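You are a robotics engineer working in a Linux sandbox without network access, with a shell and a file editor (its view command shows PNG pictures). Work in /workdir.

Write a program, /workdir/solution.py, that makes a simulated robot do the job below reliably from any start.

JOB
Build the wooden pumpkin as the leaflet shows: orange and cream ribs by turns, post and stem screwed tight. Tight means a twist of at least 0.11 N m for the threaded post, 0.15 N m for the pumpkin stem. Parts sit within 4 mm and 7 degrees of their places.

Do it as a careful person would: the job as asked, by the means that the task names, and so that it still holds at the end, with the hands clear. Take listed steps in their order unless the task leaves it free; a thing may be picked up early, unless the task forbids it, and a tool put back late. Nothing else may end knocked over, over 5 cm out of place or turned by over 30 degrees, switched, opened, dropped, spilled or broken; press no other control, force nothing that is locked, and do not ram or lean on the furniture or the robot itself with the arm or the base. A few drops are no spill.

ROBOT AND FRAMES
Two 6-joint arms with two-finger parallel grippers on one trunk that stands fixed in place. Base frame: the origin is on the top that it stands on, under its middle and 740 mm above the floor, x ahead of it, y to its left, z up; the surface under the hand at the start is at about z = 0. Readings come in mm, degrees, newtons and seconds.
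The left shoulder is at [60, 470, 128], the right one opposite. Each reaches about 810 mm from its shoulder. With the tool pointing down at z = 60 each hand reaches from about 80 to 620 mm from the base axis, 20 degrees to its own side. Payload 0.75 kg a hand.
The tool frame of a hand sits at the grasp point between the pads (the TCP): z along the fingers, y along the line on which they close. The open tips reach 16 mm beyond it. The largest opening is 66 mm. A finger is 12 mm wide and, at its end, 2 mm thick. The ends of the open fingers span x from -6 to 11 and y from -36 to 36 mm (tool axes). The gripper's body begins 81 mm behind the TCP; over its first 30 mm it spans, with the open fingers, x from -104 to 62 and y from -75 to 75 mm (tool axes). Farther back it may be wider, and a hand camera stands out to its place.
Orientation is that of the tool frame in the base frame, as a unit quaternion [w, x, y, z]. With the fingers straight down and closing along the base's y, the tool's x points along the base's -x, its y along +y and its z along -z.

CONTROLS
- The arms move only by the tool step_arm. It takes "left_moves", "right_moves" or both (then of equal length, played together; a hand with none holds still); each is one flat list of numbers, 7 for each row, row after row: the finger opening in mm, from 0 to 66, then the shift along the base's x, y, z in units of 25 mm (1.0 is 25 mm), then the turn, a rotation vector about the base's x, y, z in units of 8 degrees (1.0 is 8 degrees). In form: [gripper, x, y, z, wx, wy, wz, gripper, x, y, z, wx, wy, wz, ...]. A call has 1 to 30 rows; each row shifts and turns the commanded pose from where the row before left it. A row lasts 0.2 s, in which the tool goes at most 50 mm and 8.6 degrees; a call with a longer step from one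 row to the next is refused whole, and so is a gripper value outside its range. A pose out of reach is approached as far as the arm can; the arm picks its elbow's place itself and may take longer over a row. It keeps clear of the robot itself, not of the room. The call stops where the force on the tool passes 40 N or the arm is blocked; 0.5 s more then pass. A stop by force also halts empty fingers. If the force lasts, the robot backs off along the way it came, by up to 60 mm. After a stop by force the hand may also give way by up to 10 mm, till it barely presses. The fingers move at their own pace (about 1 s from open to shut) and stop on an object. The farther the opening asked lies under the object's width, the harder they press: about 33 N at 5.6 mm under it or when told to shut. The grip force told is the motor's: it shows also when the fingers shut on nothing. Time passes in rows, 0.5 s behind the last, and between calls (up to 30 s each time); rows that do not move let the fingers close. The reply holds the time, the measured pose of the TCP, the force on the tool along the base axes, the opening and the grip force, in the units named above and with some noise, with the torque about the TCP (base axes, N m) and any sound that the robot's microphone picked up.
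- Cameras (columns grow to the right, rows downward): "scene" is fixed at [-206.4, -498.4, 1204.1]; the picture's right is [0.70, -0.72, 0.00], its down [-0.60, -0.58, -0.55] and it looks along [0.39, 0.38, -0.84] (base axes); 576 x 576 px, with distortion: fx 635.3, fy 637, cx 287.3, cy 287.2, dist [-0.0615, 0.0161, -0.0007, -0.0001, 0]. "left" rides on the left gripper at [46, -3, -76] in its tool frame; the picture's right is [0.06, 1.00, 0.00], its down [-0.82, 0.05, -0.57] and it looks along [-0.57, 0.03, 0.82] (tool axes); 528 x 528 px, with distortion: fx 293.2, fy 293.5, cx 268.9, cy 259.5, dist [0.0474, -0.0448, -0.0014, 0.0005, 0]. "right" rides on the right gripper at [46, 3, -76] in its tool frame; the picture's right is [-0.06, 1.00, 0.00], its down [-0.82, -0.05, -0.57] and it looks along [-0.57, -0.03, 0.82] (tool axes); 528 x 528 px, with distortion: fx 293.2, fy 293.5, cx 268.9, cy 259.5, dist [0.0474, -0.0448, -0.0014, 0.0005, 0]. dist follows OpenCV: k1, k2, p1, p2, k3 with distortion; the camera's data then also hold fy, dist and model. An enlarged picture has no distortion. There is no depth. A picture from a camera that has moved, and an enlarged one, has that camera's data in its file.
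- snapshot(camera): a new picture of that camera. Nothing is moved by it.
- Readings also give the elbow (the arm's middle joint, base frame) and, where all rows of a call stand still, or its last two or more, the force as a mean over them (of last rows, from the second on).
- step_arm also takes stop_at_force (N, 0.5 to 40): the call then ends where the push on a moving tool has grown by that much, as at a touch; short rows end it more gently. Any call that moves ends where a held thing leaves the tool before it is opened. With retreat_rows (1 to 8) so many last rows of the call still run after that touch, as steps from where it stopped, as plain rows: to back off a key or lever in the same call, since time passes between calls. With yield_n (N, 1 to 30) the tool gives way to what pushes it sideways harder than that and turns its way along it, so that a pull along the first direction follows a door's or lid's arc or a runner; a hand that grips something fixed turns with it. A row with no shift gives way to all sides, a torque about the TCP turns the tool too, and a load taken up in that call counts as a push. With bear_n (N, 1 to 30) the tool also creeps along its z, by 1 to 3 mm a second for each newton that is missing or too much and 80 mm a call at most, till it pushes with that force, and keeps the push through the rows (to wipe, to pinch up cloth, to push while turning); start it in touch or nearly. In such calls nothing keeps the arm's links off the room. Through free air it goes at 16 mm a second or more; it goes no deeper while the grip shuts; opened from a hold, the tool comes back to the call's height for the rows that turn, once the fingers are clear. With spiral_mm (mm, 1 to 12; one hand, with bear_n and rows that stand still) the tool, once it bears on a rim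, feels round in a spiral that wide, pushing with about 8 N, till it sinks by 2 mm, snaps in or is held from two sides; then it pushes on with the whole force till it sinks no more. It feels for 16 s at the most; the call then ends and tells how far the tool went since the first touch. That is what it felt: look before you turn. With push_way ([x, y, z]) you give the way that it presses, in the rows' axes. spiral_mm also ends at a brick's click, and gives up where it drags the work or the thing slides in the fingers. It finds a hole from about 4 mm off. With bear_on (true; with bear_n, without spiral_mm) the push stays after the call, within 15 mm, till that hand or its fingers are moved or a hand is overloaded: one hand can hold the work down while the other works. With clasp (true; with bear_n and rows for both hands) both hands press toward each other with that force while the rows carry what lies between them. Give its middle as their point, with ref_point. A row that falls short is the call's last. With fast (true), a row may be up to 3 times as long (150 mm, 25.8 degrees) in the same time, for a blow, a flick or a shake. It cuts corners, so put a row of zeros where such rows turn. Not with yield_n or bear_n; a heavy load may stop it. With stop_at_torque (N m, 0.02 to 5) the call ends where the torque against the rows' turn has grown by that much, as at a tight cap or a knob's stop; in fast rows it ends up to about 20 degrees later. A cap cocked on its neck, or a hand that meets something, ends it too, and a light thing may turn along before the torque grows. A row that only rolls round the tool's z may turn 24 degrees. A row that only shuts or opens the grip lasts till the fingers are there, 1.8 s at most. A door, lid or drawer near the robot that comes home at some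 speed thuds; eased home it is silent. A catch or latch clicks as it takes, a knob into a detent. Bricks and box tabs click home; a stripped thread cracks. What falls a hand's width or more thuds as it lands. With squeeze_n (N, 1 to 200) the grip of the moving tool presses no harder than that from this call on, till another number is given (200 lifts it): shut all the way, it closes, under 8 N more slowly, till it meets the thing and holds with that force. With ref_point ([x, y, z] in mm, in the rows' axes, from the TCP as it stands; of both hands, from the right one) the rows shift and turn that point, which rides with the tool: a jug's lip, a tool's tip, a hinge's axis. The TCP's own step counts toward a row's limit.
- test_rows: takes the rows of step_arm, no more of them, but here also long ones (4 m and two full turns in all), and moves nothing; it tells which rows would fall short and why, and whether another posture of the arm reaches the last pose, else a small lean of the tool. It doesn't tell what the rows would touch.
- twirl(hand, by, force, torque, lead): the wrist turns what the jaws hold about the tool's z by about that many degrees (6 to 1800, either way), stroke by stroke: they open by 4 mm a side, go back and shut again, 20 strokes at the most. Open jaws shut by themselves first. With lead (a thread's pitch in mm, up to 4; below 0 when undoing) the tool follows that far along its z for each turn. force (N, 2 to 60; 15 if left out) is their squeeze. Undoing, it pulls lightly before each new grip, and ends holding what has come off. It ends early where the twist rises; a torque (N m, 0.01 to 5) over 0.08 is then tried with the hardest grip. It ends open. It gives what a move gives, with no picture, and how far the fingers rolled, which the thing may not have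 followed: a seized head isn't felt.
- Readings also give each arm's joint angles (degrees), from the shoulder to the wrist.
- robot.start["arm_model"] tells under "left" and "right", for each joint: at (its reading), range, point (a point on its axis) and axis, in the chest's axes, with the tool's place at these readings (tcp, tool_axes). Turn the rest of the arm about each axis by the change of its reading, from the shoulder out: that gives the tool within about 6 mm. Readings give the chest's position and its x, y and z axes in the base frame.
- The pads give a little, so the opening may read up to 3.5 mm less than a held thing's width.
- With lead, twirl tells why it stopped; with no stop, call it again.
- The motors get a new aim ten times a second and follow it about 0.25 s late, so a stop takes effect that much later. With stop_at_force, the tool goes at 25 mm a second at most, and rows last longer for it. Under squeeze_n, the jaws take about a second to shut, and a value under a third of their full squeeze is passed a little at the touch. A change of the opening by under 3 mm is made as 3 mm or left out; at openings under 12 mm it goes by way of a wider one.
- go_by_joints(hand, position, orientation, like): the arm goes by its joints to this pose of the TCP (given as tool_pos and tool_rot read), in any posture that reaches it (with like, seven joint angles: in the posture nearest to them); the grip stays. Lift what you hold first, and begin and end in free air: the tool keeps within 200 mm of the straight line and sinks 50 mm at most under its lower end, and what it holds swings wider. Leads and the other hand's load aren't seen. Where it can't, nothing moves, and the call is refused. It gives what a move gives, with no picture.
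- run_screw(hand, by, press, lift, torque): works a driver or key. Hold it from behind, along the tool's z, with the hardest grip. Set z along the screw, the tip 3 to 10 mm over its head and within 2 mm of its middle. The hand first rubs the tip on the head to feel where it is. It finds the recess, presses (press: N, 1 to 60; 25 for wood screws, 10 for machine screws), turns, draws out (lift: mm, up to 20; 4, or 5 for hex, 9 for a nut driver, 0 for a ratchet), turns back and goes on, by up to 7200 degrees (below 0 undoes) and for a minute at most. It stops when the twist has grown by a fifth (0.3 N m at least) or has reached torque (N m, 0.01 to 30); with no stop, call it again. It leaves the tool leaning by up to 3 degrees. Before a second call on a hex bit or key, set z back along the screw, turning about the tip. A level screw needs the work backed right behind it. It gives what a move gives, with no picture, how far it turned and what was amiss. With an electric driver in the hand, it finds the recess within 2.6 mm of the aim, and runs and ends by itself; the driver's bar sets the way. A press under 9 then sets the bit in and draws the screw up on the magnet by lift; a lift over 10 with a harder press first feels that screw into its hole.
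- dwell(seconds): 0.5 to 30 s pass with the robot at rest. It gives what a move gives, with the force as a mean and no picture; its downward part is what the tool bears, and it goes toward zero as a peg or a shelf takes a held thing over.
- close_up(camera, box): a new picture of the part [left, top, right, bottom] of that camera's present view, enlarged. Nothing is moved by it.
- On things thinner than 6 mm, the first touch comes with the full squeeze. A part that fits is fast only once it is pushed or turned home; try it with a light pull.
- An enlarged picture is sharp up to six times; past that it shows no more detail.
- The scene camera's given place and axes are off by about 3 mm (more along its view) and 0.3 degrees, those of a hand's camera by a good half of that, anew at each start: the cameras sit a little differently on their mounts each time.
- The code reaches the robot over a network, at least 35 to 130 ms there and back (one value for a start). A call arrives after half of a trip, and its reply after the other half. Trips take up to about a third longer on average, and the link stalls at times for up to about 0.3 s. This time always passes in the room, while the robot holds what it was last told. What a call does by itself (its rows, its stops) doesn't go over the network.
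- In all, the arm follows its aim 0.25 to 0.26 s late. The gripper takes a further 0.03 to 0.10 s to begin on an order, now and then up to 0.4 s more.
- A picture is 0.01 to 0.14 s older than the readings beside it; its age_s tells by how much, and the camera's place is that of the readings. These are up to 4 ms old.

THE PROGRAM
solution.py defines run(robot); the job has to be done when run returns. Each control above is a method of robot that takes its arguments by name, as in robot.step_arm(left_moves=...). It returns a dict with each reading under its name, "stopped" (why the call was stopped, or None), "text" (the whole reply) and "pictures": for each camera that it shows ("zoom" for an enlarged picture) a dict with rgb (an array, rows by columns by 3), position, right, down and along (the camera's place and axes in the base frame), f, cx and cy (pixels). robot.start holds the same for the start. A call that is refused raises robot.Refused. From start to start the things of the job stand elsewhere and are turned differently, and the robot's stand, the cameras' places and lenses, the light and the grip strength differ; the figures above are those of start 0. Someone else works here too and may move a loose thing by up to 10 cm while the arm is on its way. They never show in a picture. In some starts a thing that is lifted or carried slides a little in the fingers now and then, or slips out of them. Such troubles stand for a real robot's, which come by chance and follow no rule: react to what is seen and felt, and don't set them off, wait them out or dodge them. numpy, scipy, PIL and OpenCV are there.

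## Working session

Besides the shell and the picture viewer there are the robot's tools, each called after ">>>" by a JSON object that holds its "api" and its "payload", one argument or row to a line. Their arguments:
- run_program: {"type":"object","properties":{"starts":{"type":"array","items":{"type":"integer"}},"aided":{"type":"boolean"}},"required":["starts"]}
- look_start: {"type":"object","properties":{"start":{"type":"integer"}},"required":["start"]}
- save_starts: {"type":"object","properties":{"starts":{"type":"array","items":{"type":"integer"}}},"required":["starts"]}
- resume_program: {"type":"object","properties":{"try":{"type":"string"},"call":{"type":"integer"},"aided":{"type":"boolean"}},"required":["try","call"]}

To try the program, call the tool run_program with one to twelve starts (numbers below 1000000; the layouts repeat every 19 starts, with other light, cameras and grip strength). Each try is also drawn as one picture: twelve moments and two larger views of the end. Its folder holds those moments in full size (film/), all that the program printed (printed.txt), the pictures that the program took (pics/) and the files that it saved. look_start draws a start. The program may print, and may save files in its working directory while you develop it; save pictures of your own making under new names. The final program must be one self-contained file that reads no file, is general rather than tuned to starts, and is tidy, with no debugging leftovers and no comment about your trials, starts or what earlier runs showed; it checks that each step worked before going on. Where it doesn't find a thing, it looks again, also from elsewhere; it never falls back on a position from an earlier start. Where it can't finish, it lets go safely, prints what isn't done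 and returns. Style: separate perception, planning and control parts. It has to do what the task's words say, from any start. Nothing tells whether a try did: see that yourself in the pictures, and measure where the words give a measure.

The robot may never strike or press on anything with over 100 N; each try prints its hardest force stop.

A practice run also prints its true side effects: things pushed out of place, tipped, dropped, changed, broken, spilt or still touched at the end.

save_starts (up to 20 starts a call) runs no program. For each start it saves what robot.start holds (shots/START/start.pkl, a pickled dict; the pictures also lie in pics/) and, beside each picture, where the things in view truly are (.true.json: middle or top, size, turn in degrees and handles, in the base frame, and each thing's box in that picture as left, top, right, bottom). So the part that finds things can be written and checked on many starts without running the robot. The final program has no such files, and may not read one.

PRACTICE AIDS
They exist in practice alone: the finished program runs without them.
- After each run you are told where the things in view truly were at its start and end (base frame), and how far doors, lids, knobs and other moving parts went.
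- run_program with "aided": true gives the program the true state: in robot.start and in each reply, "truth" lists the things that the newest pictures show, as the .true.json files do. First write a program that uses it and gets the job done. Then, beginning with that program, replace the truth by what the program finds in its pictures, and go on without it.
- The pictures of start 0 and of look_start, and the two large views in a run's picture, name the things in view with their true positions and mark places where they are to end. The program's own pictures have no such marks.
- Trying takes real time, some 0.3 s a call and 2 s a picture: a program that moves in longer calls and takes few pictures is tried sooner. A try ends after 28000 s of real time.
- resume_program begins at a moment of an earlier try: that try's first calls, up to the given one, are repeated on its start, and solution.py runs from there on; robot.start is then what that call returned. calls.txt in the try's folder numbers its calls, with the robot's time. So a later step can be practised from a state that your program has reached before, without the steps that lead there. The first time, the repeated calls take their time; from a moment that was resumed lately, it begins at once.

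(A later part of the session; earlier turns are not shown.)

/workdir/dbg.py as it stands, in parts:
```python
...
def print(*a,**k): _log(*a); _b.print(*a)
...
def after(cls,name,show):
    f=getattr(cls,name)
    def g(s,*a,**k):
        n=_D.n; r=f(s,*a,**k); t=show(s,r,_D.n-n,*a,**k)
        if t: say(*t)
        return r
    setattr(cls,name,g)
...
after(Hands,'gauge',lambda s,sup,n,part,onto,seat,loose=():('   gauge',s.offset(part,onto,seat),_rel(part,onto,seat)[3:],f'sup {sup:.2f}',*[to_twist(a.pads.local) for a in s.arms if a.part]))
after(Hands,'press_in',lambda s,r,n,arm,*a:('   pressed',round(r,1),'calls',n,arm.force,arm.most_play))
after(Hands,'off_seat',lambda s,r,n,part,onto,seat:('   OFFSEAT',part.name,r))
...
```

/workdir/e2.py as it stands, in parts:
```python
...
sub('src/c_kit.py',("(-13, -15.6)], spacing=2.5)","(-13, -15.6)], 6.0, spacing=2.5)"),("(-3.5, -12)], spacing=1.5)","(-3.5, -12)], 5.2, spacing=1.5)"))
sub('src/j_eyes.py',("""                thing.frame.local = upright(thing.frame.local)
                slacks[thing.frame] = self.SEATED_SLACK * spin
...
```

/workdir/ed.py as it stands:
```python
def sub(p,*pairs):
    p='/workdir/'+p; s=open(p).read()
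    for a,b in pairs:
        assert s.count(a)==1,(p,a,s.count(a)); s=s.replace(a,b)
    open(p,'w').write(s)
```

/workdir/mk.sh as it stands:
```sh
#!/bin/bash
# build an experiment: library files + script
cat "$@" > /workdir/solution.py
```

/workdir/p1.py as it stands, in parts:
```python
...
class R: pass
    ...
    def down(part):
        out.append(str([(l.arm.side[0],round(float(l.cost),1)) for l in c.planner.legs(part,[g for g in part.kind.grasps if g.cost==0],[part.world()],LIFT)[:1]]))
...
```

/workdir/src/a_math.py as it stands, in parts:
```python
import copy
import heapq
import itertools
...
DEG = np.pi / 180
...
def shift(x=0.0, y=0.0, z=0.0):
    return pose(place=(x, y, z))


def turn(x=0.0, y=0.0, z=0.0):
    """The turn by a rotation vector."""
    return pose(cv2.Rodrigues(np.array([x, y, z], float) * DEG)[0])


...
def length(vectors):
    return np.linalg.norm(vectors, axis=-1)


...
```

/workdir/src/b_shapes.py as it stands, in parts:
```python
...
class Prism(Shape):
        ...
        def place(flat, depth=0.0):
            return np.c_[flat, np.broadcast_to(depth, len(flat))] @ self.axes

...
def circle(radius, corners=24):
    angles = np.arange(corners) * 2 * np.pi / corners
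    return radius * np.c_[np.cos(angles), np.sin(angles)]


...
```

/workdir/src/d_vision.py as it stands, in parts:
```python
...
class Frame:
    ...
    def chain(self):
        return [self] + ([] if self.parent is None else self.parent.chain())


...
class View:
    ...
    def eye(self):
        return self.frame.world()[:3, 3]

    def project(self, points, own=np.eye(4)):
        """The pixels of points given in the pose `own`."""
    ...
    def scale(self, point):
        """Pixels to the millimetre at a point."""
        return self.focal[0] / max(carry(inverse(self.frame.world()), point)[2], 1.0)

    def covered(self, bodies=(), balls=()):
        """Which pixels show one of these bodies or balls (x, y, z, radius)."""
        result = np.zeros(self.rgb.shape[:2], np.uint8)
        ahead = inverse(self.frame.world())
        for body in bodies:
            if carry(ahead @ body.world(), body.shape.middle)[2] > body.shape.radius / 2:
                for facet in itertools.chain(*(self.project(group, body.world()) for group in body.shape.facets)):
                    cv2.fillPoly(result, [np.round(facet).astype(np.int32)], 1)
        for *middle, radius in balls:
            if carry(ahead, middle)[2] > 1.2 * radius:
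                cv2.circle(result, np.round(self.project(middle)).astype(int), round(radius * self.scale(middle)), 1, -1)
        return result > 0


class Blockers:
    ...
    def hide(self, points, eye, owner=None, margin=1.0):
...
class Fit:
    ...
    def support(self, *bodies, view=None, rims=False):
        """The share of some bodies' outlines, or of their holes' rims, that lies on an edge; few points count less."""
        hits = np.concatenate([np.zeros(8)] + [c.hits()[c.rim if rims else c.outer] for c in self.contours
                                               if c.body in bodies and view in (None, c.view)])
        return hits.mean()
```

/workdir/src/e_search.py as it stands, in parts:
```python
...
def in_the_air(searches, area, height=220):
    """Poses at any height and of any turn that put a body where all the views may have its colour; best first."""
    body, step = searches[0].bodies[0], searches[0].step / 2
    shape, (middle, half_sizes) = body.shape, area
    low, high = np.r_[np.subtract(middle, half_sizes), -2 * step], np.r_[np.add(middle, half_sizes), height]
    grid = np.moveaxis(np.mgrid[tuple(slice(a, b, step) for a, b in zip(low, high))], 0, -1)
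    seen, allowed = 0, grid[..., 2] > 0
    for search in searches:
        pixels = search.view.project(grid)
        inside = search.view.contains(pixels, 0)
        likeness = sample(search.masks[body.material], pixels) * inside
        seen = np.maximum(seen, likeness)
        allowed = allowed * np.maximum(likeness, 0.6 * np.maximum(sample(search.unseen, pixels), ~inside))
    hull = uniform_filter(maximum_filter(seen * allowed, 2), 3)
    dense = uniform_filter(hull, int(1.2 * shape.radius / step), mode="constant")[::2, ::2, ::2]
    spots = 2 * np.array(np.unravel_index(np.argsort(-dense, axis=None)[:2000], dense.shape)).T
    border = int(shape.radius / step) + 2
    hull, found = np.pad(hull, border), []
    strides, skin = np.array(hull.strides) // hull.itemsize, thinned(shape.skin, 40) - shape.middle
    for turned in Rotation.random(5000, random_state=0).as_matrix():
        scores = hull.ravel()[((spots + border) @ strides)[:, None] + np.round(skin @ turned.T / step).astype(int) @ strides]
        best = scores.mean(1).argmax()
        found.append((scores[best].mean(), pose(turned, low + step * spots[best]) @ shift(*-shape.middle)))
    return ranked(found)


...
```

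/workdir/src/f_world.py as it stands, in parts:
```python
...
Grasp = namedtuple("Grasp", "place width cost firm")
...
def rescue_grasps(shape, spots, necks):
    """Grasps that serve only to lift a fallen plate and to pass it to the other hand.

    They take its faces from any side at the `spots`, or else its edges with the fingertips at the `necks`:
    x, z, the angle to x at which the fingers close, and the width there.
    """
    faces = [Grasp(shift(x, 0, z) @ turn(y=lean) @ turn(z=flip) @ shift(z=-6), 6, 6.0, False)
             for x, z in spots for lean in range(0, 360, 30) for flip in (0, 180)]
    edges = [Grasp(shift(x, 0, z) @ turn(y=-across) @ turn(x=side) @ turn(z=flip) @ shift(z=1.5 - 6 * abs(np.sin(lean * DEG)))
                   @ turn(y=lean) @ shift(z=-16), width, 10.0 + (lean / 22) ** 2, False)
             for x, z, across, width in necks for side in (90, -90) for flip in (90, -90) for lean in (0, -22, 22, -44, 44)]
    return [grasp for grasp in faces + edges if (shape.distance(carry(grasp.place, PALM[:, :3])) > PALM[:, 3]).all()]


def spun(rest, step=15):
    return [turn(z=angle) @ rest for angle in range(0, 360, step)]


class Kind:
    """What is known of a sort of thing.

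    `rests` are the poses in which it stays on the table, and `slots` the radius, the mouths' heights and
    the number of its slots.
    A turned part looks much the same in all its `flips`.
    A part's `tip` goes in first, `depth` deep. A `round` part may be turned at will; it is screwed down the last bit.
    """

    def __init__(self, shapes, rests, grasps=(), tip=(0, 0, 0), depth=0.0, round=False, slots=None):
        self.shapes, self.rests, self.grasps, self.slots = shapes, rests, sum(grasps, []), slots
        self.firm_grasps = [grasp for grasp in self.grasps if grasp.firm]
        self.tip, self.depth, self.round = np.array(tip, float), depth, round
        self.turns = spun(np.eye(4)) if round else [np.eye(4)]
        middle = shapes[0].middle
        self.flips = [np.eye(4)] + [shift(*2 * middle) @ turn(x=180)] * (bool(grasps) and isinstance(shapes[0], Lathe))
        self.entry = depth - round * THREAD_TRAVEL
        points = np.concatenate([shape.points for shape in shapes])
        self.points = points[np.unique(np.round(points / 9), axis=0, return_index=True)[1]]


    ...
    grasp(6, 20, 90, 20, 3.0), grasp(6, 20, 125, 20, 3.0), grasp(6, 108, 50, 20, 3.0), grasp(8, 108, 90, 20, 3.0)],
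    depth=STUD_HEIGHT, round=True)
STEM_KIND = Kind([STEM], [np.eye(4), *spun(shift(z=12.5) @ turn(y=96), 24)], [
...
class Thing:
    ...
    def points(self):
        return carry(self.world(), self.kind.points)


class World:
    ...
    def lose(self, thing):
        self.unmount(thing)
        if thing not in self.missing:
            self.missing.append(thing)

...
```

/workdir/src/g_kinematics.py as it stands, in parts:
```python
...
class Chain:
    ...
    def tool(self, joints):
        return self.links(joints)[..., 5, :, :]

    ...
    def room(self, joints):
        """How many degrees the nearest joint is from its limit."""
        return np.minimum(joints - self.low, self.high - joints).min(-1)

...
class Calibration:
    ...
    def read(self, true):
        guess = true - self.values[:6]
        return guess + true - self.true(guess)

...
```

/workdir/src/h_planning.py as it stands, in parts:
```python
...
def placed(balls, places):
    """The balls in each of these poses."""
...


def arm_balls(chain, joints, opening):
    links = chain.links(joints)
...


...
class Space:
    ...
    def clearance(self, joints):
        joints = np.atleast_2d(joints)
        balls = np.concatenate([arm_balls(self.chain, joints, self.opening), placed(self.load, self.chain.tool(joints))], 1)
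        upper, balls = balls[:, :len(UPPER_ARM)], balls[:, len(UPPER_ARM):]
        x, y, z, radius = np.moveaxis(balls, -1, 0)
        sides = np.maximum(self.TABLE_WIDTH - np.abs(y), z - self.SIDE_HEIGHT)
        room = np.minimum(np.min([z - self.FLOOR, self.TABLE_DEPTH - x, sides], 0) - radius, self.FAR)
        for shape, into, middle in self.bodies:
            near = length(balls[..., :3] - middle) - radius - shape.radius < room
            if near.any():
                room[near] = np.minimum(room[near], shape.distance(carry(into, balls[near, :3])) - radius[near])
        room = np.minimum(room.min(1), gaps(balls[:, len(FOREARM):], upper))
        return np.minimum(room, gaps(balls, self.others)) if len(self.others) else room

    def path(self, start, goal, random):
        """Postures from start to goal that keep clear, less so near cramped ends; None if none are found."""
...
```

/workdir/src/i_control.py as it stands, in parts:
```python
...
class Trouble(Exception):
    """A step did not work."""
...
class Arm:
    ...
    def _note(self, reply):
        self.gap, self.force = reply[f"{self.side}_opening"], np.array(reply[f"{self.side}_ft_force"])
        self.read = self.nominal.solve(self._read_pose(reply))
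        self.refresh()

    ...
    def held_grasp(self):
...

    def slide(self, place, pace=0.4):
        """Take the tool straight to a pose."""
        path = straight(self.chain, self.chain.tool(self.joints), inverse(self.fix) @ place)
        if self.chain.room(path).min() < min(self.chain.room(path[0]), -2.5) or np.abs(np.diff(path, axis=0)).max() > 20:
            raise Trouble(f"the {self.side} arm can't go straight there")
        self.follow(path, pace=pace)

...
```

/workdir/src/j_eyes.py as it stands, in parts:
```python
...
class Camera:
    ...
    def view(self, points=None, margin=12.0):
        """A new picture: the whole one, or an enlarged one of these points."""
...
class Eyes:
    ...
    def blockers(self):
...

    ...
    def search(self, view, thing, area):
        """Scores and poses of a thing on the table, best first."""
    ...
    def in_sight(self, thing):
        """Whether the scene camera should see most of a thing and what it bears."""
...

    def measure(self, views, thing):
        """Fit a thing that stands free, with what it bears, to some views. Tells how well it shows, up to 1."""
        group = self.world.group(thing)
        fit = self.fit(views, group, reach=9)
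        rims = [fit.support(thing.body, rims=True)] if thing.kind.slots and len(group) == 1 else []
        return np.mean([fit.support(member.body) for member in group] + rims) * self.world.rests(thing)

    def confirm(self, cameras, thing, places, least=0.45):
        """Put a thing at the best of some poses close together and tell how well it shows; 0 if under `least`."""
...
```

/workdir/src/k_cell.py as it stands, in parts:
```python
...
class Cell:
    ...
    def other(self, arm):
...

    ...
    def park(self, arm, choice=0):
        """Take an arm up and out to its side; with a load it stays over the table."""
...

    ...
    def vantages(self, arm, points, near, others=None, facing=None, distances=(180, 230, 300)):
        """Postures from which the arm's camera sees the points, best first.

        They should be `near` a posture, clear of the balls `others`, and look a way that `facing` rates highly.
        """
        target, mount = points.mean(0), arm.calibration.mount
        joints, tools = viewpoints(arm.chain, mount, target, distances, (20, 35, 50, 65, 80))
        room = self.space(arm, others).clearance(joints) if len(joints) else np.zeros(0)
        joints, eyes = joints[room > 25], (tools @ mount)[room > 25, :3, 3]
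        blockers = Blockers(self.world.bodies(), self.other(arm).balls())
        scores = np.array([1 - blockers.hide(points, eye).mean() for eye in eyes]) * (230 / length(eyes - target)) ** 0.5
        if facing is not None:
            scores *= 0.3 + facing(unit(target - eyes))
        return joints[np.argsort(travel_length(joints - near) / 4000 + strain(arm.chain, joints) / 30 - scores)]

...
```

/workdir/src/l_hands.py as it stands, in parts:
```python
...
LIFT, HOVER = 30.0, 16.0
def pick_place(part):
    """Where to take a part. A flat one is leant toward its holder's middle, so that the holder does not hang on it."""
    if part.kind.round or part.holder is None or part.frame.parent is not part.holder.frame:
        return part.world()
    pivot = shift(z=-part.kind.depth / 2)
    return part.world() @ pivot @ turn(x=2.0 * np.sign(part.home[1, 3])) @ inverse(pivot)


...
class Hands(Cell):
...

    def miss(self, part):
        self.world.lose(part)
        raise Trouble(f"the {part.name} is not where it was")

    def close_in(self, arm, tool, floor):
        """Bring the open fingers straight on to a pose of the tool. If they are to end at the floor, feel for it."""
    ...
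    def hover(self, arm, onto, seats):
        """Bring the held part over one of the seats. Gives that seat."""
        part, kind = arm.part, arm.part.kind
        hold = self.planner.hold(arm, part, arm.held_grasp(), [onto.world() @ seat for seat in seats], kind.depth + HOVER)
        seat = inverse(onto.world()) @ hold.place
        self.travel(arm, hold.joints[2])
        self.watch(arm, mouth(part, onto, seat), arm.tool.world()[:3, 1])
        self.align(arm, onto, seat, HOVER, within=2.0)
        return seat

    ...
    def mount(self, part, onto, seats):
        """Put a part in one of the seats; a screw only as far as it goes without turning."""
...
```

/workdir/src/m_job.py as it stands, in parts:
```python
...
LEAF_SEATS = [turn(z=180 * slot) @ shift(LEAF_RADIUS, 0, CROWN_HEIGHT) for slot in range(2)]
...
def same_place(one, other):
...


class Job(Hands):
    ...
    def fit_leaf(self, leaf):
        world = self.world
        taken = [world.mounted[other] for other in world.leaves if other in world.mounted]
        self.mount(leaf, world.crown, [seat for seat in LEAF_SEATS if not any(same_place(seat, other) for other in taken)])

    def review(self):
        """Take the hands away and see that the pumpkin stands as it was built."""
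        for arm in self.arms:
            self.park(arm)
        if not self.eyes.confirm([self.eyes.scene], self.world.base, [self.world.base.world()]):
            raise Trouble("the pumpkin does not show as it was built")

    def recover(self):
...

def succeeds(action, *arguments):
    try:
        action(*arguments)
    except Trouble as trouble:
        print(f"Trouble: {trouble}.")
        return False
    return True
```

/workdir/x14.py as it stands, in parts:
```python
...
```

>>> {"api": "run_program", "payload": {
  "starts": [101,204,205,206,207,208,209,210],
  "aided": true
}}

```text
start 101: the program ran to its end; ended at 1515 s after 1212 calls; force stops 0; side effects: none; picture: runs/048_start101/film.png
truly, at the start (base frame, mm): round pumpkin base middle [229.0, -83.0, 19.0], turned -93.0 degrees; orange rib middle [371.0, 407.0, 78.0], turned -157.0 degrees; cream rib middle [406.0, 326.0, 78.0], turned -157.0 degrees; orange rib middle [389.0, 367.0, 78.0], turned -157.0 degrees; cream rib middle [441.0, -277.0, 78.0], turned -141.0 degrees; orange rib middle [414.0, -243.0, 78.0], turned -141.0 degrees; cream rib middle [424.0, 286.0, 78.0], turned -157.0 degrees; orange rib middle [469.0, -311.0, 78.0], turned -141.0 degrees; cream rib middle [497.0, -345.0, 78.0], turned -141.0 degrees; green crown middle [233.0, 145.0, 11.0], turned -88.0 degrees; wooden leaf middle [214.0, -294.0, 43.0], turned -149.0 degrees; wooden leaf middle [236.0, -332.0, 43.0], turned -149.0 degrees; threaded post middle [435.0, 243.0, 81.0], turned 113.0 degrees; pumpkin stem middle [245.0, -214.0, 22.0], turned 88.0 degrees; short rib rack middle [450.0, -298.0, 11.0], turned -51.0 degrees; long rib rack middle [400.0, 324.0, 11.0], turned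 -67.0 degrees
truly, at the end (base frame, mm): round pumpkin base middle [229.0, -83.0, 19.0], turned -93.0 degrees; orange rib middle [223.0, -146.0, 80.0], turned -93.0 degrees; cream rib middle [182.0, -126.0, 80.0], turned -138.0 degrees; orange rib middle [233.0, -20.0, 80.0], turned 87.0 degrees; cream rib middle [187.0, -36.0, 80.0], turned 132.0 degrees; orange rib middle [293.0, -85.0, 80.0], turned -3.0 degrees; cream rib middle [276.0, -41.0, 80.0], turned 42.0 degrees; orange rib middle [166.0, -79.0, 80.0], turned 177.0 degrees; cream rib middle [271.0, -131.0, 80.0], turned -48.0 degrees; green crown middle [230.0, -84.0, 153.0], turned -5.0 degrees; wooden leaf middle [186.0, -80.0, 184.0], turned 175.0 degrees; wooden leaf middle [273.0, -88.0, 184.0], turned -5.0 degrees; threaded post middle [229.0, -83.0, 99.0], turned -115.0 degrees; pumpkin stem middle [229.0, -83.0, 186.0], turned 105.0 degrees; turkey wing middle [267.0, 820.0, 27.0], turned -180.0 degrees; long rib rack middle [396.0, 325.0, 11.0], turned -66.0 degrees
BUILT
[]

start 204: the program ran to its end; ended at 1561 s after 1299 calls; force stops 0; side effects: none; picture: runs/048_start204/film.png
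truly, at the start (base frame, mm): round pumpkin base middle [191.0, -55.0, 19.0], turned -65.0 degrees; orange rib middle [418.0, 409.0, 78.0], turned 149.0 degrees; cream rib middle [373.0, 334.0, 78.0], turned 149.0 degrees; orange rib middle [396.0, 372.0, 78.0], turned 149.0 degrees; cream rib middle [517.0, -235.0, 78.0], turned -175.0 degrees; orange rib middle [513.0, -192.0, 78.0], turned -175.0 degrees; cream rib middle [351.0, 296.0, 78.0], turned 149.0 degrees; orange rib middle [521.0, -279.0, 78.0], turned -175.0 degrees; cream rib middle [525.0, -323.0, 78.0], turned -175.0 degrees; green crown middle [244.0, 136.0, 11.0], turned -98.0 degrees; wooden leaf middle [151.0, -233.0, 43.0], turned 169.0 degrees; wooden leaf middle [142.0, -276.0, 43.0], turned 169.0 degrees; threaded post middle [322.0, 262.0, 81.0], turned 59.0 degrees; pumpkin stem middle [240.0, -229.0, 22.0], turned 103.0 degrees; long rib rack middle [368.0, 337.0, 11.0], turned -121.0 degrees; short rib rack middle [512.0, -258.0, 11.0], turned -85.0 degrees
truly, at the end (base frame, mm): round pumpkin base middle [191.0, -54.0, 19.0], turned -65.0 degrees; orange rib middle [213.0, 6.0, 80.0], turned 70.0 degrees; cream rib middle [133.0, -78.0, 80.0], turned -155.0 degrees; orange rib middle [131.0, -32.0, 80.0], turned 160.0 degrees; cream rib middle [165.0, 4.0, 80.0], turned 115.0 degrees; orange rib middle [250.0, -78.0, 80.0], turned -20.0 degrees; cream rib middle [249.0, -27.0, 80.0], turned 25.0 degrees; orange rib middle [169.0, -113.0, 80.0], turned -110.0 degrees; cream rib middle [218.0, -111.0, 80.0], turned -65.0 degrees; green crown middle [191.0, -53.0, 153.0], turned -22.0 degrees; wooden leaf middle [150.0, -38.0, 184.0], turned 157.0 degrees; wooden leaf middle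 [231.0, -70.0, 184.0], turned -23.0 degrees; threaded post middle [191.0, -54.0, 99.0], turned 153.0 degrees; pumpkin stem middle [191.0, -54.0, 186.0], turned 92.0 degrees; leaf block middle [169.0, -262.0, 11.0], turned -102.0 degrees
BUILT
[]

start 205: the program ran to its end; ended at 1423 s after 1216 calls; force stops 0; side effects: none; picture: runs/048_start205/film.png
truly, at the start (base frame, mm): round pumpkin base middle [262.0, -48.0, 19.0], turned -70.0 degrees; orange rib middle [487.0, 412.0, 78.0], turned 157.0 degrees; cream rib middle [452.0, 331.0, 78.0], turned 157.0 degrees; orange rib middle [469.0, 372.0, 78.0], turned 157.0 degrees; cream rib middle [519.0, -261.0, 78.0], turned 178.0 degrees; orange rib middle [520.0, -217.0, 78.0], turned 178.0 degrees; cream rib middle [435.0, 291.0, 78.0], turned 157.0 degrees; orange rib middle [517.0, -305.0, 78.0], turned 178.0 degrees; cream rib middle [515.0, -349.0, 78.0], turned 178.0 degrees; green crown middle [249.0, 149.0, 11.0], turned -99.0 degrees; wooden leaf middle [130.0, -311.0, 43.0], turned -158.0 degrees; wooden leaf middle [147.0, -352.0, 43.0], turned -158.0 degrees; threaded post middle [411.0, 253.0, 81.0], turned 67.0 degrees; pumpkin stem middle [185.0, -228.0, 22.0], turned 102.0 degrees; long rib rack middle [446.0, 334.0, 11.0], turned -113.0 degrees; short rib rack middle [511.0, -283.0, 11.0], turned -92.0 degrees
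truly, at the end (base frame, mm): round pumpkin base middle [263.0, -48.0, 19.0], turned -70.0 degrees; orange rib middle [284.0, -108.0, 80.0], turned -70.0 degrees; cream rib middle [205.0, -20.0, 80.0], turned 154.0 degrees; orange rib middle [242.0, 12.0, 80.0], turned 109.0 degrees; cream rib middle [236.0, -105.0, 80.0], turned -115.0 degrees; orange rib middle [323.0, -26.0, 80.0], turned 19.0 degrees; cream rib middle [290.0, 10.0, 80.0], turned 65.0 degrees; orange rib middle [203.0, -69.0, 80.0], turned -160.0 degrees; cream rib middle [320.0, -75.0, 80.0], turned -26.0 degrees; green crown middle [263.0, -47.0, 153.0], turned -71.0 degrees; wooden leaf middle [276.0, -89.0, 184.0], turned -71.0 degrees; wooden leaf middle [248.0, -6.0, 184.0], turned 109.0 degrees; threaded post middle [263.0, -48.0, 99.0], turned -70.0 degrees; pumpkin stem middle [263.0, -48.0, 186.0], turned 113.0 degrees; leaf pane middle [280.0, -939.0, 66.0], turned 0.0 degrees; leaf pane middle [280.0, -987.0, 66.0], turned 0.0 degrees
BUILT
[]

start 206: the program ran to its end; ended at 1557 s after 1230 calls; force stops 0; side effects: none; picture: runs/048_start206/film.png
truly, at the start (base frame, mm): round pumpkin base middle [278.0, -58.0, 19.0], turned -108.0 degrees; orange rib middle [389.0, 409.0, 78.0], turned -170.0 degrees; cream rib middle [404.0, 323.0, 78.0], turned -170.0 degrees; orange rib middle [397.0, 366.0, 78.0], turned -170.0 degrees; cream rib middle [477.0, -346.0, 78.0], turned -158.0 degrees; orange rib middle [461.0, -305.0, 78.0], turned -158.0 degrees; cream rib middle [412.0, 280.0, 78.0], turned -170.0 degrees; orange rib middle [493.0, -387.0, 78.0], turned -158.0 degrees; cream rib middle [509.0, -428.0, 78.0], turned -158.0 degrees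; green crown middle [234.0, 175.0, 11.0], turned -101.0 degrees; wooden leaf middle [283.0, -324.0, 43.0], turned -158.0 degrees; wooden leaf middle [300.0, -365.0, 43.0], turned -158.0 degrees; threaded post middle [414.0, 235.0, 81.0], turned 100.0 degrees; pumpkin stem middle [277.0, -226.0, 22.0], turned 116.0 degrees; long rib rack middle [398.0, 322.0, 11.0], turned -80.0 degrees; leaf block middle [313.0, -336.0, 11.0], turned -68.0 degrees
truly, at the end (base frame, mm): round pumpkin base middle [280.0, -61.0, 19.0], turned -110.0 degrees; orange rib middle [302.0, -1.0, 80.0], turned 69.0 degrees; cream rib middle [306.0, -118.0, 80.0], turned -65.0 degrees; orange rib middle [221.0, -38.0, 80.0], turned 160.0 degrees; cream rib middle [338.0, -34.0, 80.0], turned 25.0 degrees; orange rib middle [258.0, -120.0, 80.0], turned -110.0 degrees; cream rib middle [252.0, -4.0, 80.0], turned 114.0 degrees; orange rib middle [339.0, -83.0, 80.0], turned -20.0 degrees; cream rib middle [223.0, -87.0, 80.0], turned -155.0 degrees; green crown middle [279.0, -61.0, 153.0], turned -21.0 degrees; wooden leaf middle [320.0, -77.0, 184.0], turned -21.0 degrees; wooden leaf middle [238.0, -44.0, 184.0], turned 159.0 degrees; threaded post middle [280.0, -61.0, 99.0], turned 56.0 degrees; pumpkin stem middle [280.0, -61.0, 186.0], turned 155.0 degrees; leaf pane middle [280.0, -939.0, 66.0], turned 0.0 degrees; leaf pane middle [280.0, -987.0, 66.0], turned 0.0 degrees
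BUILT
[]

start 207: the program ran to its end; ended at 1386 s after 1172 calls; force stops 0; side effects: none; picture: runs/048_start207/film.png
truly, at the start (base frame, mm): round pumpkin base middle [258.0, -1.0, 19.0], turned -123.0 degrees; orange rib middle [484.0, 471.0, 78.0], turned 174.0 degrees; cream rib middle [475.0, 383.0, 78.0], turned 174.0 degrees; orange rib middle [480.0, 427.0, 78.0], turned 174.0 degrees; cream rib middle [506.0, -329.0, 78.0], turned -157.0 degrees; orange rib middle [489.0, -289.0, 78.0], turned -157.0 degrees; cream rib middle [471.0, 339.0, 78.0], turned 174.0 degrees; orange rib middle [523.0, -370.0, 78.0], turned -157.0 degrees; cream rib middle [540.0, -411.0, 78.0], turned -157.0 degrees; green crown middle [318.0, 236.0, 11.0], turned -111.0 degrees; wooden leaf middle [181.0, -233.0, 43.0], turned -149.0 degrees; wooden leaf middle [204.0, -271.0, 43.0], turned -149.0 degrees; threaded post middle [460.0, 296.0, 81.0], turned 84.0 degrees; pumpkin stem middle [345.0, -178.0, 22.0], turned 95.0 degrees; short rib rack middle [508.0, -352.0, 11.0], turned -67.0 degrees; long rib rack middle [469.0, 384.0, 11.0], turned -96.0 degrees
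truly, at the end (base frame, mm): round pumpkin base middle [261.0, 1.0, 19.0], turned -125.0 degrees; orange rib middle [247.0, 62.0, 80.0], turned 100.0 degrees; cream rib middle [209.0, 37.0, 80.0], turned 145.0 degrees; orange rib middle [323.0, 12.0, 80.0], turned 10.0 degrees; cream rib middle [224.0, -51.0, 80.0], turned -125.0 degrees; orange rib middle [272.0, -62.0, 80.0], turned -80.0 degrees; cream rib middle [297.0, 52.0, 80.0], turned 55.0 degrees; orange rib middle [199.0, -13.0, 80.0], turned -170.0 degrees; cream rib middle [312.0, -36.0, 80.0], turned -35.0 degrees; green crown middle [260.0, 0.0, 153.0], turned 97.0 degrees; wooden leaf middle [265.0, -43.0, 184.0], turned -83.0 degrees; wooden leaf middle [255.0, 44.0, 185.0], turned 96.0 degrees; threaded post middle [261.0, 1.0, 99.0], turned 146.0 degrees; pumpkin stem middle [261.0, 1.0, 186.0], turned 148.0 degrees; leaf block middle [213.0, -242.0, 11.0], turned -57.0 degrees; leaf pane middle [330.0, -889.0, 66.0], turned 0.0 degrees
BUILT
[]

start 208: the program ran to its end; ended at 1623 s after 1294 calls; force stops 0; side effects: none; picture: runs/048_start208/film.png
truly, at the start (base frame, mm): round pumpkin base middle [188.0, 44.0, 19.0], turned -106.0 degrees; orange rib middle [400.0, 390.0, 78.0], turned -167.0 degrees; cream rib middle [420.0, 304.0, 78.0], turned -167.0 degrees; orange rib middle [410.0, 347.0, 78.0], turned -167.0 degrees; cream rib middle [423.0, -301.0, 78.0], turned 146.0 degrees; orange rib middle [448.0, -265.0, 78.0], turned 146.0 degrees; cream rib middle [430.0, 261.0, 78.0], turned -167.0 degrees; orange rib middle [398.0, -337.0, 78.0], turned 146.0 degrees; cream rib middle [373.0, -373.0, 78.0], turned 146.0 degrees; green crown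 middle [156.0, 246.0, 11.0], turned -118.0 degrees; wooden leaf middle [152.0, -240.0, 43.0], turned -165.0 degrees; wooden leaf middle [163.0, -283.0, 43.0], turned -165.0 degrees; threaded post middle [434.0, 217.0, 81.0], turned 103.0 degrees; pumpkin stem middle [226.0, -137.0, 22.0], turned 91.0 degrees; short rib rack middle [405.0, -315.0, 11.0], turned -124.0 degrees; long rib rack middle [414.0, 302.0, 11.0], turned -77.0 degrees
truly, at the end (base frame, mm): round pumpkin base middle [188.0, 43.0, 19.0], turned -106.0 degrees; orange rib middle [169.0, -17.0, 80.0], turned -106.0 degrees; cream rib middle [157.0, 98.0, 80.0], turned 119.0 degrees; orange rib middle [205.0, 104.0, 80.0], turned 74.0 degrees; cream rib middle [133.0, 12.0, 80.0], turned -151.0 degrees; orange rib middle [249.0, 26.0, 80.0], turned -15.0 degrees; cream rib middle [243.0, 74.0, 80.0], turned 30.0 degrees; orange rib middle [127.0, 60.0, 80.0], turned 165.0 degrees; cream rib middle [219.0, -12.0, 80.0], turned -61.0 degrees; green crown middle [188.0, 44.0, 153.0], turned -106.0 degrees; wooden leaf middle [199.0, 86.0, 184.0], turned 74.0 degrees; wooden leaf middle [176.0, 1.0, 184.0], turned -106.0 degrees; threaded post middle [188.0, 43.0, 99.0], turned -154.0 degrees; pumpkin stem middle [188.0, 43.0, 186.0], turned 64.0 degrees; leaf pane middle [280.0, -839.0, 66.0], turned 0.0 degrees; leaf pane middle [280.0, -887.0, 66.0], turned 0.0 degrees
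BUILT
[]

start 209: the program ran to its end; ended at 1495 s after 1224 calls; force stops 0; side effects: none; picture: runs/048_start209/film.png
truly, at the start (base frame, mm): round pumpkin base middle [248.0, -5.0, 19.0], turned -89.0 degrees; orange rib middle [401.0, 407.0, 78.0], turned -145.0 degrees; cream rib middle [452.0, 335.0, 78.0], turned -145.0 degrees; orange rib middle [426.0, 371.0, 78.0], turned -145.0 degrees; cream rib middle [417.0, -289.0, 78.0], turned 154.0 degrees; orange rib middle [436.0, -249.0, 78.0], turned 154.0 degrees; cream rib middle [477.0, 299.0, 78.0], turned -145.0 degrees; orange rib middle [398.0, -328.0, 78.0], turned 154.0 degrees; cream rib middle [378.0, -368.0, 78.0], turned 154.0 degrees; green crown middle [294.0, 163.0, 11.0], turned -92.0 degrees; wooden leaf middle [97.0, -290.0, 43.0], turned -174.0 degrees; wooden leaf middle [101.0, -334.0, 43.0], turned -174.0 degrees; threaded post middle [497.0, 259.0, 81.0], turned 125.0 degrees; pumpkin stem middle [159.0, -142.0, 22.0], turned 103.0 degrees; long rib rack middle [446.0, 331.0, 11.0], turned -55.0 degrees; short rib rack middle [401.0, -306.0, 11.0], turned -116.0 degrees
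truly, at the end (base frame, mm): round pumpkin base middle [248.0, -5.0, 19.0], turned -89.0 degrees; orange rib middle [203.0, 40.0, 80.0], turned 136.0 degrees; cream rib middle [185.0, -5.0, 80.0], turned -179.0 degrees; orange rib middle [293.0, 40.0, 80.0], turned 46.0 degrees; cream rib middle [311.0, -4.0, 80.0], turned 1.0 degrees; orange rib middle [293.0, -49.0, 80.0], turned -44.0 degrees; cream rib middle [248.0, 59.0, 80.0], turned 91.0 degrees; orange rib middle [204.0, -50.0, 80.0], turned -134.0 degrees; cream rib middle [249.0, -68.0, 80.0], turned -90.0 degrees; green crown middle [247.0, -5.0, 153.0], turned -43.0 degrees; wooden leaf middle [215.0, 25.0, 184.0], turned 137.0 degrees; wooden leaf middle [279.0, -36.0, 184.0], turned -43.0 degrees; threaded post middle [248.0, -5.0, 99.0], turned 167.0 degrees; pumpkin stem middle [248.0, -5.0, 186.0], turned 88.0 degrees; leaf pane middle [280.0, -939.0, 66.0], turned 0.0 degrees; leaf pane middle [280.0, -987.0, 66.0], turned 0.0 degrees
Trouble: the stem is not where it was.
BUILT
[]

start 210: the program ran to its end; ended at 1443 s after 1176 calls; force stops 0; side effects: none; picture: runs/048_start210/film.png
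truly, at the start (base frame, mm): round pumpkin base middle [252.0, -18.0, 19.0], turned -87.0 degrees; orange rib middle [427.0, 394.0, 78.0], turned 163.0 degrees; cream rib middle [402.0, 310.0, 78.0], turned 163.0 degrees; orange rib middle [415.0, 352.0, 78.0], turned 163.0 degrees; cream rib middle [450.0, -313.0, 78.0], turned 143.0 degrees; orange rib middle [477.0, -278.0, 78.0], turned 143.0 degrees; cream rib middle [389.0, 268.0, 78.0], turned 163.0 degrees; orange rib middle [423.0, -348.0, 78.0], turned 143.0 degrees; cream rib middle [397.0, -383.0, 78.0], turned 143.0 degrees; green crown middle [158.0, 149.0, 11.0], turned -96.0 degrees; wooden leaf middle [149.0, -188.0, 43.0], turned -178.0 degrees; wooden leaf middle [151.0, -232.0, 43.0], turned -178.0 degrees; threaded post middle [370.0, 228.0, 81.0], turned 73.0 degrees; pumpkin stem middle [327.0, -186.0, 22.0], turned 73.0 degrees; short rib rack middle [432.0, -327.0, 11.0], turned -127.0 degrees; long rib rack middle [396.0, 312.0, 11.0], turned -107.0 degrees
truly, at the end (base frame, mm): round pumpkin base middle [253.0, -18.0, 19.0], turned -88.0 degrees; orange rib middle [250.0, 45.0, 80.0], turned 92.0 degrees; cream rib middle [206.0, 25.0, 80.0], turned 137.0 degrees; orange rib middle [189.0, -21.0, 80.0], turned -178.0 degrees; cream rib middle [298.0, -62.0, 80.0], turned -43.0 degrees; orange rib middle [316.0, -15.0, 80.0], turned 2.0 degrees; cream rib middle [295.0, 29.0, 80.0], turned 47.0 degrees; orange rib middle [256.0, -81.0, 80.0], turned -87.0 degrees; cream rib middle [210.0, -65.0, 80.0], turned -133.0 degrees; green crown middle [253.0, -18.0, 153.0], turned -86.0 degrees; wooden leaf middle [249.0, 26.0, 184.0], turned 94.0 degrees; wooden leaf middle [257.0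, -62.0, 184.0], turned -85.0 degrees; threaded post middle [253.0, -18.0, 99.0], turned 167.0 degrees; pumpkin stem middle [253.0, -18.0, 186.0], turned 117.0 degrees; leaf pane middle [280.0, -889.0, 66.0], turned 0.0 degrees; leaf pane middle [280.0, -937.0, 66.0], turned 0.0 degrees
BUILT
[]
```

```bash
cd /workdir && ls runs/048_start101 | grep -vE "^f[0-9]|^s[0-9]"; ls runs/046_start102; for f in runs/048*/log.txt; do echo $(echo $f | cut -d/ -f2) $(grep -E "CROWN|SCREWED|\] swivel" $f | sed -E 's/^\[[^]]*\] +//; s/CROWN/C/; s/SCREWED/S/; s/ true /\//; s/swivel crown/SW/' | tr '\n' '|'); done; cat runs/04[0-8]*/log.txt | grep OFFSEAT | python3 -c "
import sys,re,numpy as np,collections
d=collections.defaultdict(list)
for l in sys.stdin:
    m=re.search(r'OFFSEAT (.*) \[(.*)\]',l); d[m[1].split()[-1]].append([float(x) for x in m[2].split()])
np.set_printoptions(precision=1,suppress=True)
for k,v in d.items():
    v=np.abs(np.array(v)); print(k,len(v),'med',np.median(v,0),'p95',np.percentile(v,95,axis=0),'max',v.max(0))
"; grep OFFSEAT runs/048_start101/log.txt
```

```text
calls.txt
creeps.pkl
film
film.png
log.txt
pics
printed.txt
solution.py
calls.txt
film
film.png
pics
printed.txt
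solution.py
048_start101 S post 0.233|C 1.1/1.0|S stem 0.222|C -1.7/-2.0|
048_start204 S post 0.203|C 1.7/2.0|S stem 0.216|C -2.5/-3.0|
048_start205 S post 0.224|C 2.1/1.0|S stem 0.248|C 0.0/-1.0|
048_start206 S post 0.248|C 0.8/2.0|S stem 0.24|C -0.2/1.0|
048_start207 S post 0.226|C 2.2/3.0|S stem 0.237|C -2.7/-3.0|
048_start208 S post 0.209|C 2.2/3.0|S stem 0.219|C -4.6/-4.0|SW|C -0.4/0.0|
048_start209 S post 0.177|C 1.8/2.0|S stem 0.232|C 1.4/1.0|
048_start210 S post 0.253|C 2.2/3.0|S stem 0.267|C 1.3/2.0|
post 74 med [0.1 0.1 0.5 0.1 0.1 0. ] p95 [0.4 0.5 1.  0.4 0.2 0. ] max [1.  2.  1.2 0.6 0.3 0. ]
rib 283 med [0.3 0.3 0.5 0.1 0.2 0.2] p95 [1.  0.8 1.1 1.9 0.7 0.6] max [2.5 2.3 1.5 2.2 2.3 2.5]
crown 33 med [0.5 0.3 0.1 0.1 0.1 0.5] p95 [1.  0.9 0.3 0.4 0.3 2.2] max [1.1 1.  0.4 0.7 0.6 4. ]
stem 60 med [0.3 0.2 0.4 0.4 0.4 0. ] p95 [0.7 0.8 1.  1.1 1.2 0. ] max [0.8 1.1 1.1 1.7 1.5 0. ]
leaf 54 med [0.3 0.3 0.5 0.5 2.2 0.6] p95 [0.5 1.2 1.2 1.4 2.9 1.8] max [0.7 1.5 1.3 2.1 3.5 2.4]
[107   192s cpu  23]    OFFSEAT post [-0.05 -0.19  0.47 -0.22  0.3  -0.  ]
[270   389s cpu  25]    OFFSEAT post [ 0.24 -0.09  1.03 -0.16  0.1  -0.  ]
[344   476s cpu  29]    OFFSEAT orange rib [ 0.13 -0.08  0.75  1.87 -0.26  0.15]
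[408   542s cpu  32]    OFFSEAT orange rib [-0.26 -0.1   0.5   0.03  0.05 -0.08]
[484   630s cpu  36]    OFFSEAT orange rib [-1.7   0.93 -0.71  1.72  2.26 -2.5 ]
[542   691s cpu  39]    OFFSEAT orange rib [ 0.06 -0.36  0.66  0.06 -0.3  -0.08]
[635   812s cpu  45]    OFFSEAT cream rib [-0.3  -0.21  0.57 -0.04  0.31 -0.34]
[696   890s cpu  49]    OFFSEAT cream rib [-0.38  0.27  0.46  0.17  0.05 -0.19]
[749   957s cpu  53]    OFFSEAT cream rib [ 0.85 -0.26  0.6  -1.82 -0.35 -0.41]
[822  1039s cpu  57]    OFFSEAT cream rib [ 0.37  0.68  1.41  0.1  -0.59 -0.58]
[884  1118s cpu  61]    OFFSEAT crown [ 0.86 -0.59  0.21  0.33  0.06 -0.98]
[936  1185s cpu  66]    OFFSEAT stem [ 0.27 -0.27 -1.12  0.15 -0.69  0.  ]
[1102  1379s cpu  72]    OFFSEAT stem [-0.11  0.33 -0.11  0.14 -0.24 -0.  ]
[1161  1445s cpu  77]    OFFSEAT leaf [-0.29 -1.01  0.53  0.72  2.3  -1.39]
[1208  1498s cpu  81]    OFFSEAT leaf [-0.22 -0.65  1.16  0.36  1.74 -1.19]
```

```bash
cd /workdir && for f in runs/04[0-8]*/log.txt; do grep -q ^BUILT $f && grep " fit " $f | tail -1 | sed -E 's/.*fit f[0-9_]+ //; s/\|.*//; s/[a-z]+://g'; done; awk 'length>120{print FILENAME": "FNR": "length}' src/*.py
```

```text
0.91 0.74 0.92 0.91 0.92 0.93 0.93 0.83 0.92 0.95 0.77 0.72 0.87 0.88 
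0.81 0.89 0.90 0.80 0.91 0.91 0.88 0.89 0.93 0.94 0.94 0.82 0.87 0.86 
0.90 0.94 0.91 0.91 0.89 0.91 0.90 0.92 0.89 0.92 0.89 0.76 0.91 0.84 
0.86 0.88 0.86 0.89 0.83 0.85 0.87 0.89 0.93 0.89 0.93 0.70 0.87 0.56 
0.88 0.90 0.86 0.89 0.89 0.93 0.75 0.88 0.92 0.90 0.92 0.82 0.85 0.61 
0.92 0.88 0.93 0.89 0.90 0.89 0.90 0.89 0.80 0.94 0.89 0.75 0.88 0.79 
0.88 0.86 0.91 0.91 0.70 0.87 0.91 0.90 0.80 0.89 0.91 0.87 0.88 0.88 
0.90 0.94 0.92 0.93 0.92 0.86 0.94 0.91 0.80 0.94 0.93 0.89 0.88 0.81 
0.89 0.72 0.88 0.75 0.88 0.95 0.94 0.88 0.93 0.92 0.91 0.93 0.90 0.93 
0.88 0.88 0.90 0.88 0.90 0.92 0.92 0.93 0.92 0.86 0.90 0.83 0.86 0.88 
0.92 0.89 0.86 0.94 0.76 0.93 0.90 0.86 0.91 0.92 0.94 0.86 0.90 0.83 
0.88 0.91 0.90 0.65 0.91 0.86 0.93 0.87 0.87 0.91 0.90 0.75 0.81 0.85 
0.81 0.72 0.94 0.89 0.89 0.86 0.81 0.94 0.91 0.93 0.94 0.87 0.90 0.92 
0.90 0.88 0.80 0.81 0.93 0.88 0.90 0.91 0.93 0.91 0.91 0.83 0.89 0.65 
0.91 0.92 0.81 0.92 0.93 0.94 0.91 0.68 0.90 0.89 0.81 0.90 0.92 0.86 
0.89 0.91 0.88 0.92 0.92 0.90 0.83 0.91 0.91 0.92 0.91 0.81 0.88 0.76 
0.85 0.86 0.94 0.93 0.87 0.86 0.89 0.91 0.90 0.93 0.94 0.86 0.88 0.78 
0.88 0.88 0.90 0.94 0.79 0.89 0.92 0.94 0.87 0.91 0.91 0.88 0.88 0.85 
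0.91 0.90 0.93 0.90 0.92 0.90 0.88 0.85 0.79 0.93 0.88 0.77 0.86 0.71 
0.87 0.88 0.85 0.92 0.78 0.93 0.88 0.94 0.86 0.93 0.93 0.91 0.82 0.93 
0.87 0.89 0.89 0.87 0.91 0.92 0.92 0.83 0.56 0.93 0.91 0.82 0.85 0.88 
0.89 0.91 0.88 0.92 0.85 0.89 0.94 0.92 0.89 0.86 0.90 0.73 0.88 0.78 
0.88 0.88 0.95 0.93 0.92 0.92 0.78 0.93 0.94 0.93 0.93 0.90 0.89 0.86 
0.88 0.95 0.94 0.91 0.94 0.82 0.93 0.95 0.91 0.91 0.85 0.86 0.92 0.89 
0.91 0.93 0.84 0.89 0.88 0.92 0.94 0.93 0.92 0.93 0.93 0.92 0.92 0.87 
0.91 0.93 0.38 0.93 0.88 0.94 0.84 0.88 0.92 0.94 0.94 0.88 0.90 0.92 
0.88 0.91 0.88 0.91 0.81 0.91 0.90 0.90 0.93 0.91 0.87 0.81 0.89 0.72 
src/d_vision.py: 117: 121
src/e_search.py: 85: 125
src/f_world.py: 22: 126
src/f_world.py: 24: 124
src/h_planning.py: 55: 124
src/i_control.py: 147: 121
src/k_cell.py: 78: 121
src/l_hands.py: 256: 122
src/m_job.py: 109: 123
```

```bash
cd /workdir && python3 - <<'EOF'
from ed import sub
import re,glob
sub('src/a_math.py',('''import copy
''','''"""Builds the wooden pumpkin with two arms: the post, the ribs by turns, the crown, the stem and the leaves.

Perception fits models of the kit's parts to the edges in the pictures, and so also learns how the arms truly stand.
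Planning chooses arms, grasps, viewpoints and clear paths. Control makes the moves and feels the parts home.
Each step is checked with the cameras, and is tried again from a fresh look at the table where it has not worked.
"""

import copy
'''))
sub('src/d_vision.py',('''                cv2.circle(result, np.round(self.project(middle)).astype(int), round(radius * self.scale(middle)), 1, -1)
''','''                pixel = np.round(self.project(middle)).astype(int)
                cv2.circle(result, pixel, round(radius * self.scale(middle)), 1, -1)
'''))
sub('src/e_search.py',('''        scores = hull.ravel()[((spots + border) @ strides)[:, None] + np.round(skin @ turned.T / step).astype(int) @ strides]
''','''        cells = np.round(skin @ turned.T / step).astype(int)
        scores = hull.ravel()[((spots + border) @ strides)[:, None] + cells @ strides]
'''))
sub('src/f_world.py',('''    edges = [Grasp(shift(x, 0, z) @ turn(y=-across) @ turn(x=side) @ turn(z=flip) @ shift(z=1.5 - 6 * abs(np.sin(lean * DEG)))
                   @ turn(y=lean) @ shift(z=-16), width, 10.0 + (lean / 22) ** 2, False)
             for x, z, across, width in necks for side in (90, -90) for flip in (90, -90) for lean in (0, -22, 22, -44, 44)]
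''','''    edges = [Grasp(shift(x, 0, z) @ turn(y=-across) @ turn(x=side) @ turn(z=flip)
                   @ shift(z=1.5 - 6 * abs(np.sin(lean * DEG))) @ turn(y=lean) @ shift(z=-16),
                   width, 10.0 + (lean / 22) ** 2, False)
             for x, z, across, width in necks
             for side in (90, -90) for flip in (90, -90) for lean in (0, -22, 22, -44, 44)]
'''),('''    `rests` are the poses in which it stays on the table, and `slots` the radius, the mouths' heights and
    the number of its slots.
    A turned part looks much the same in all its `flips`.
    A part's `tip` goes in first, `depth` deep. A `round` part may be turned at will; it is screwed down the last bit.
''','''    `rests` are the poses in which it stays on the table; it looks much the same in all its `flips`.
    `slots` are the radius, the mouths' heights and the number of its slots.
    A part's `tip` goes in first, `depth` deep. A `threaded` part may be held at any turn and is screwed the last bit.
'''),('depth=0.0, round=False','depth=0.0, threaded=False'),('self.depth, self.round = np.array(tip, float), depth, round','self.depth, self.threaded = np.array(tip, float), depth, threaded'),
('spun(np.eye(4)) if round else','spun(np.eye(4)) if threaded else'),('depth - round * THREAD','depth - threaded * THREAD'),
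('''        middle = shapes[0].middle
        self.flips = [np.eye(4)] + [shift(*2 * middle) @ turn(x=180)] * (bool(grasps) and isinstance(shapes[0], Lathe))
''','''        self.flips = [np.eye(4)]
        if grasps and isinstance(shapes[0], Lathe):
            self.flips.append(shift(*2 * shapes[0].middle) @ turn(x=180))
'''))
s=open('src/f_world.py').read()
s=s.replace('round=True','threaded=True'); s=re.sub(r'(?<![_A-Za-z])grasp\(','pinch(',s); open('src/f_world.py','w').write(s)
for f in glob.glob('src/*.py')+['p8.py']:
    s=open(f).read(); open(f,'w').write(s.replace('kind.round','kind.threaded'))
sub('src/h_planning.py',('''        balls = np.concatenate([arm_balls(self.chain, joints, self.opening), placed(self.load, self.chain.tool(joints))], 1)
''','''        load = placed(self.load, self.chain.tool(joints))
        balls = np.concatenate([arm_balls(self.chain, joints, self.opening), load], 1)
'''))
sub('src/i_control.py',('''        if self.chain.room(path).min() < min(self.chain.room(path[0]), -2.5) or np.abs(np.diff(path, axis=0)).max() > 20:
''','''        room = self.chain.room(path)
        if room.min() < min(room[0], -2.5) or np.abs(np.diff(path, axis=0)).max() > 20:
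'''))
sub('src/k_cell.py',('''        scores = np.array([1 - blockers.hide(points, eye).mean() for eye in eyes]) * (230 / length(eyes - target)) ** 0.5
''','''        shown = np.array([1 - blockers.hide(points, eye).mean() for eye in eyes])
        scores = shown * (230 / length(eyes - target)) ** 0.5
'''))
sub('src/j_eyes.py',('''    def measure(self, views, thing):
''','''    def absent(self, thing):
        """The parts on a thing that the scene camera should see and does not."""
        group = self.world.group(thing)
        fit = self.fit([self.scene.view(np.concatenate([member.points() for member in group]))], group)
        return [part for part in group[1:] if self.in_sight(part) and fit.support(part.body) < 0.25]

    def measure(self, views, thing):
'''))
sub('src/l_hands.py',('''        hold = self.planner.hold(arm, part, arm.held_grasp(), [onto.world() @ seat for seat in seats], kind.depth + HOVER)
''','''        places = [onto.world() @ seat for seat in seats]
        hold = self.planner.hold(arm, part, arm.held_grasp(), places, kind.depth + HOVER)
'''),('''    def miss(self, part):
        self.world.lose(part)
''','''    def miss(self, part):
        """Give a part up for lost, unless it is the crown and the stem pins it down."""
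        if part is not self.world.crown or self.world.stem not in self.world.mounted:
            self.world.lose(part)
'''))
sub('src/m_job.py',('''        self.mount(leaf, world.crown, [seat for seat in LEAF_SEATS if not any(same_place(seat, other) for other in taken)])
''','''        free = [seat for seat in LEAF_SEATS if not any(same_place(seat, other) for other in taken)]
        self.mount(leaf, world.crown, free)
'''),('''        """Take the hands away and see that the pumpkin stands as it was built."""
        for arm in self.arms:
            self.park(arm)
        if not self.eyes.confirm([self.eyes.scene], self.world.base, [self.world.base.world()]):
            raise Trouble("the pumpkin does not show as it was built")
''','''        """Take the hands away and see that every part is still in its place. A leaf that has come out is put back."""
        world = self.world
        for leaf in world.leaves:
            if leaf not in world.mounted:
                self.fit_leaf(leaf)
        for arm in self.arms:
            self.park(arm)
        if not self.eyes.confirm([self.eyes.scene], world.base, [world.base.world()]):
            raise Trouble("the pumpkin does not show as it was built")
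        for part in self.eyes.absent(world.base):
            if part in world.leaves:
                world.lose(part)
            raise Trouble(f"the {part.name} is no longer in its place")
'''),('''def succeeds(action, *arguments):
    try:
        action(*arguments)
    except Trouble as trouble:
''','''def succeeds(action, *arguments):
    """Whether an action runs to its end. One that finds no solution for its numbers has failed like any other."""
    try:
        action(*arguments)
    except (Trouble, ValueError, LookupError, cv2.error) as trouble:
'''))
EOF
cat src/*.py > /tmp/s.py; awk 'length>120{print FILENAME": "FNR": "length}' src/*.py
cat > lint.py <<'EOF'
import ast,sys,re,collections
src=open(sys.argv[1]).read(); tree=ast.parse(src)
words=collections.Counter(re.findall(r'[A-Za-z_][A-Za-z_0-9]*',re.sub(r'"""[\s\S]*?"""','',src)))
for n in ast.walk(tree):
    names=[]
    if isinstance(n,(ast.FunctionDef,ast.ClassDef)): names=[n.name]
    elif isinstance(n,(ast.Import,ast.ImportFrom)): names=[a.asname or a.name for a in n.names]
    elif isinstance(n,ast.Name) and isinstance(n.ctx,ast.Store): names=[n.id]
    elif isinstance(n,ast.Attribute) and isinstance(n.ctx,ast.Store): names=[n.attr]
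    for x in names:
        if words[x]<2 and not x.startswith('_'): print('unused',x,n.lineno)
    if isinstance(n,ast.FunctionDef):
        loads={m.id for m in ast.walk(n) if isinstance(m,ast.Name) and isinstance(m.ctx,ast.Load)}
        for m in ast.walk(n):
            if isinstance(m,ast.Name) and isinstance(m.ctx,ast.Store) and m.id not in loads and m.id!='_': print('unused local',m.id,m.lineno)
        for a in n.args.args:
            if a.arg not in loads and a.arg!='self': print('unused arg',n.name,a.arg)
import builtins
defined=set(dir(builtins))|{m.id for m in ast.walk(tree) if isinstance(m,ast.Name) and isinstance(m.ctx,ast.Store)}|{a.arg for m in ast.walk(tree) if isinstance(m,ast.arguments) for a in m.args+m.kwonlyargs+[x for x in (m.vararg,m.kwarg) if x]}|{m.name for m in ast.walk(tree) if isinstance(m,(ast.FunctionDef,ast.ClassDef,ast.ExceptHandler))}|{a.asname or a.name for m in ast.walk(tree) if isinstance(m,(ast.Import,ast.ImportFrom)) for a in m.names}
print('undefined',{m.id for m in ast.walk(tree) if isinstance(m,ast.Name)}-defined)
EOF
python3 lint.py /tmp/s.py; grep -n "\.round\b" /tmp/s.py | grep -v "np.round\|round(" 
```

```text
unused run 2515
unused force 1251
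undefined set()
```

```bash
cd /workdir && python3 - <<'EOF'
from ed import sub
sub('src/i_control.py',('''        self.gap, self.force = reply[f"{self.side}_opening"], np.array(reply[f"{self.side}_ft_force"])
''','''        self.gap = reply[f"{self.side}_opening"]
'''))
sub('dbg.py',("arm.force,arm.most_play","_D.move[arm.side+'_ft_force'],arm.most_play"))
open('dbg.py','a').write('''
_succ=succeeds
def succeeds(action,*a):
    def act(*a):
        try: action(*a)
        except Trouble: raise
        except Exception: print('ERROR',_tb.format_exc()[-900:]); raise
    return _succ(act,*a)
after(Eyes,'absent',lambda s,r,n,t:('   ABSENT',[p.name for p in r],'in sight',sum(s.in_sight(p) for p in s.world.group(t)[1:])))
''')
EOF
rm -rf runs/00* runs/01* runs/02* runs/03*/pics; ./mk.sh src/[a-y]_*.py dbg.py x14.py && python3 -c "import solution"
```

```text
(no output)
```

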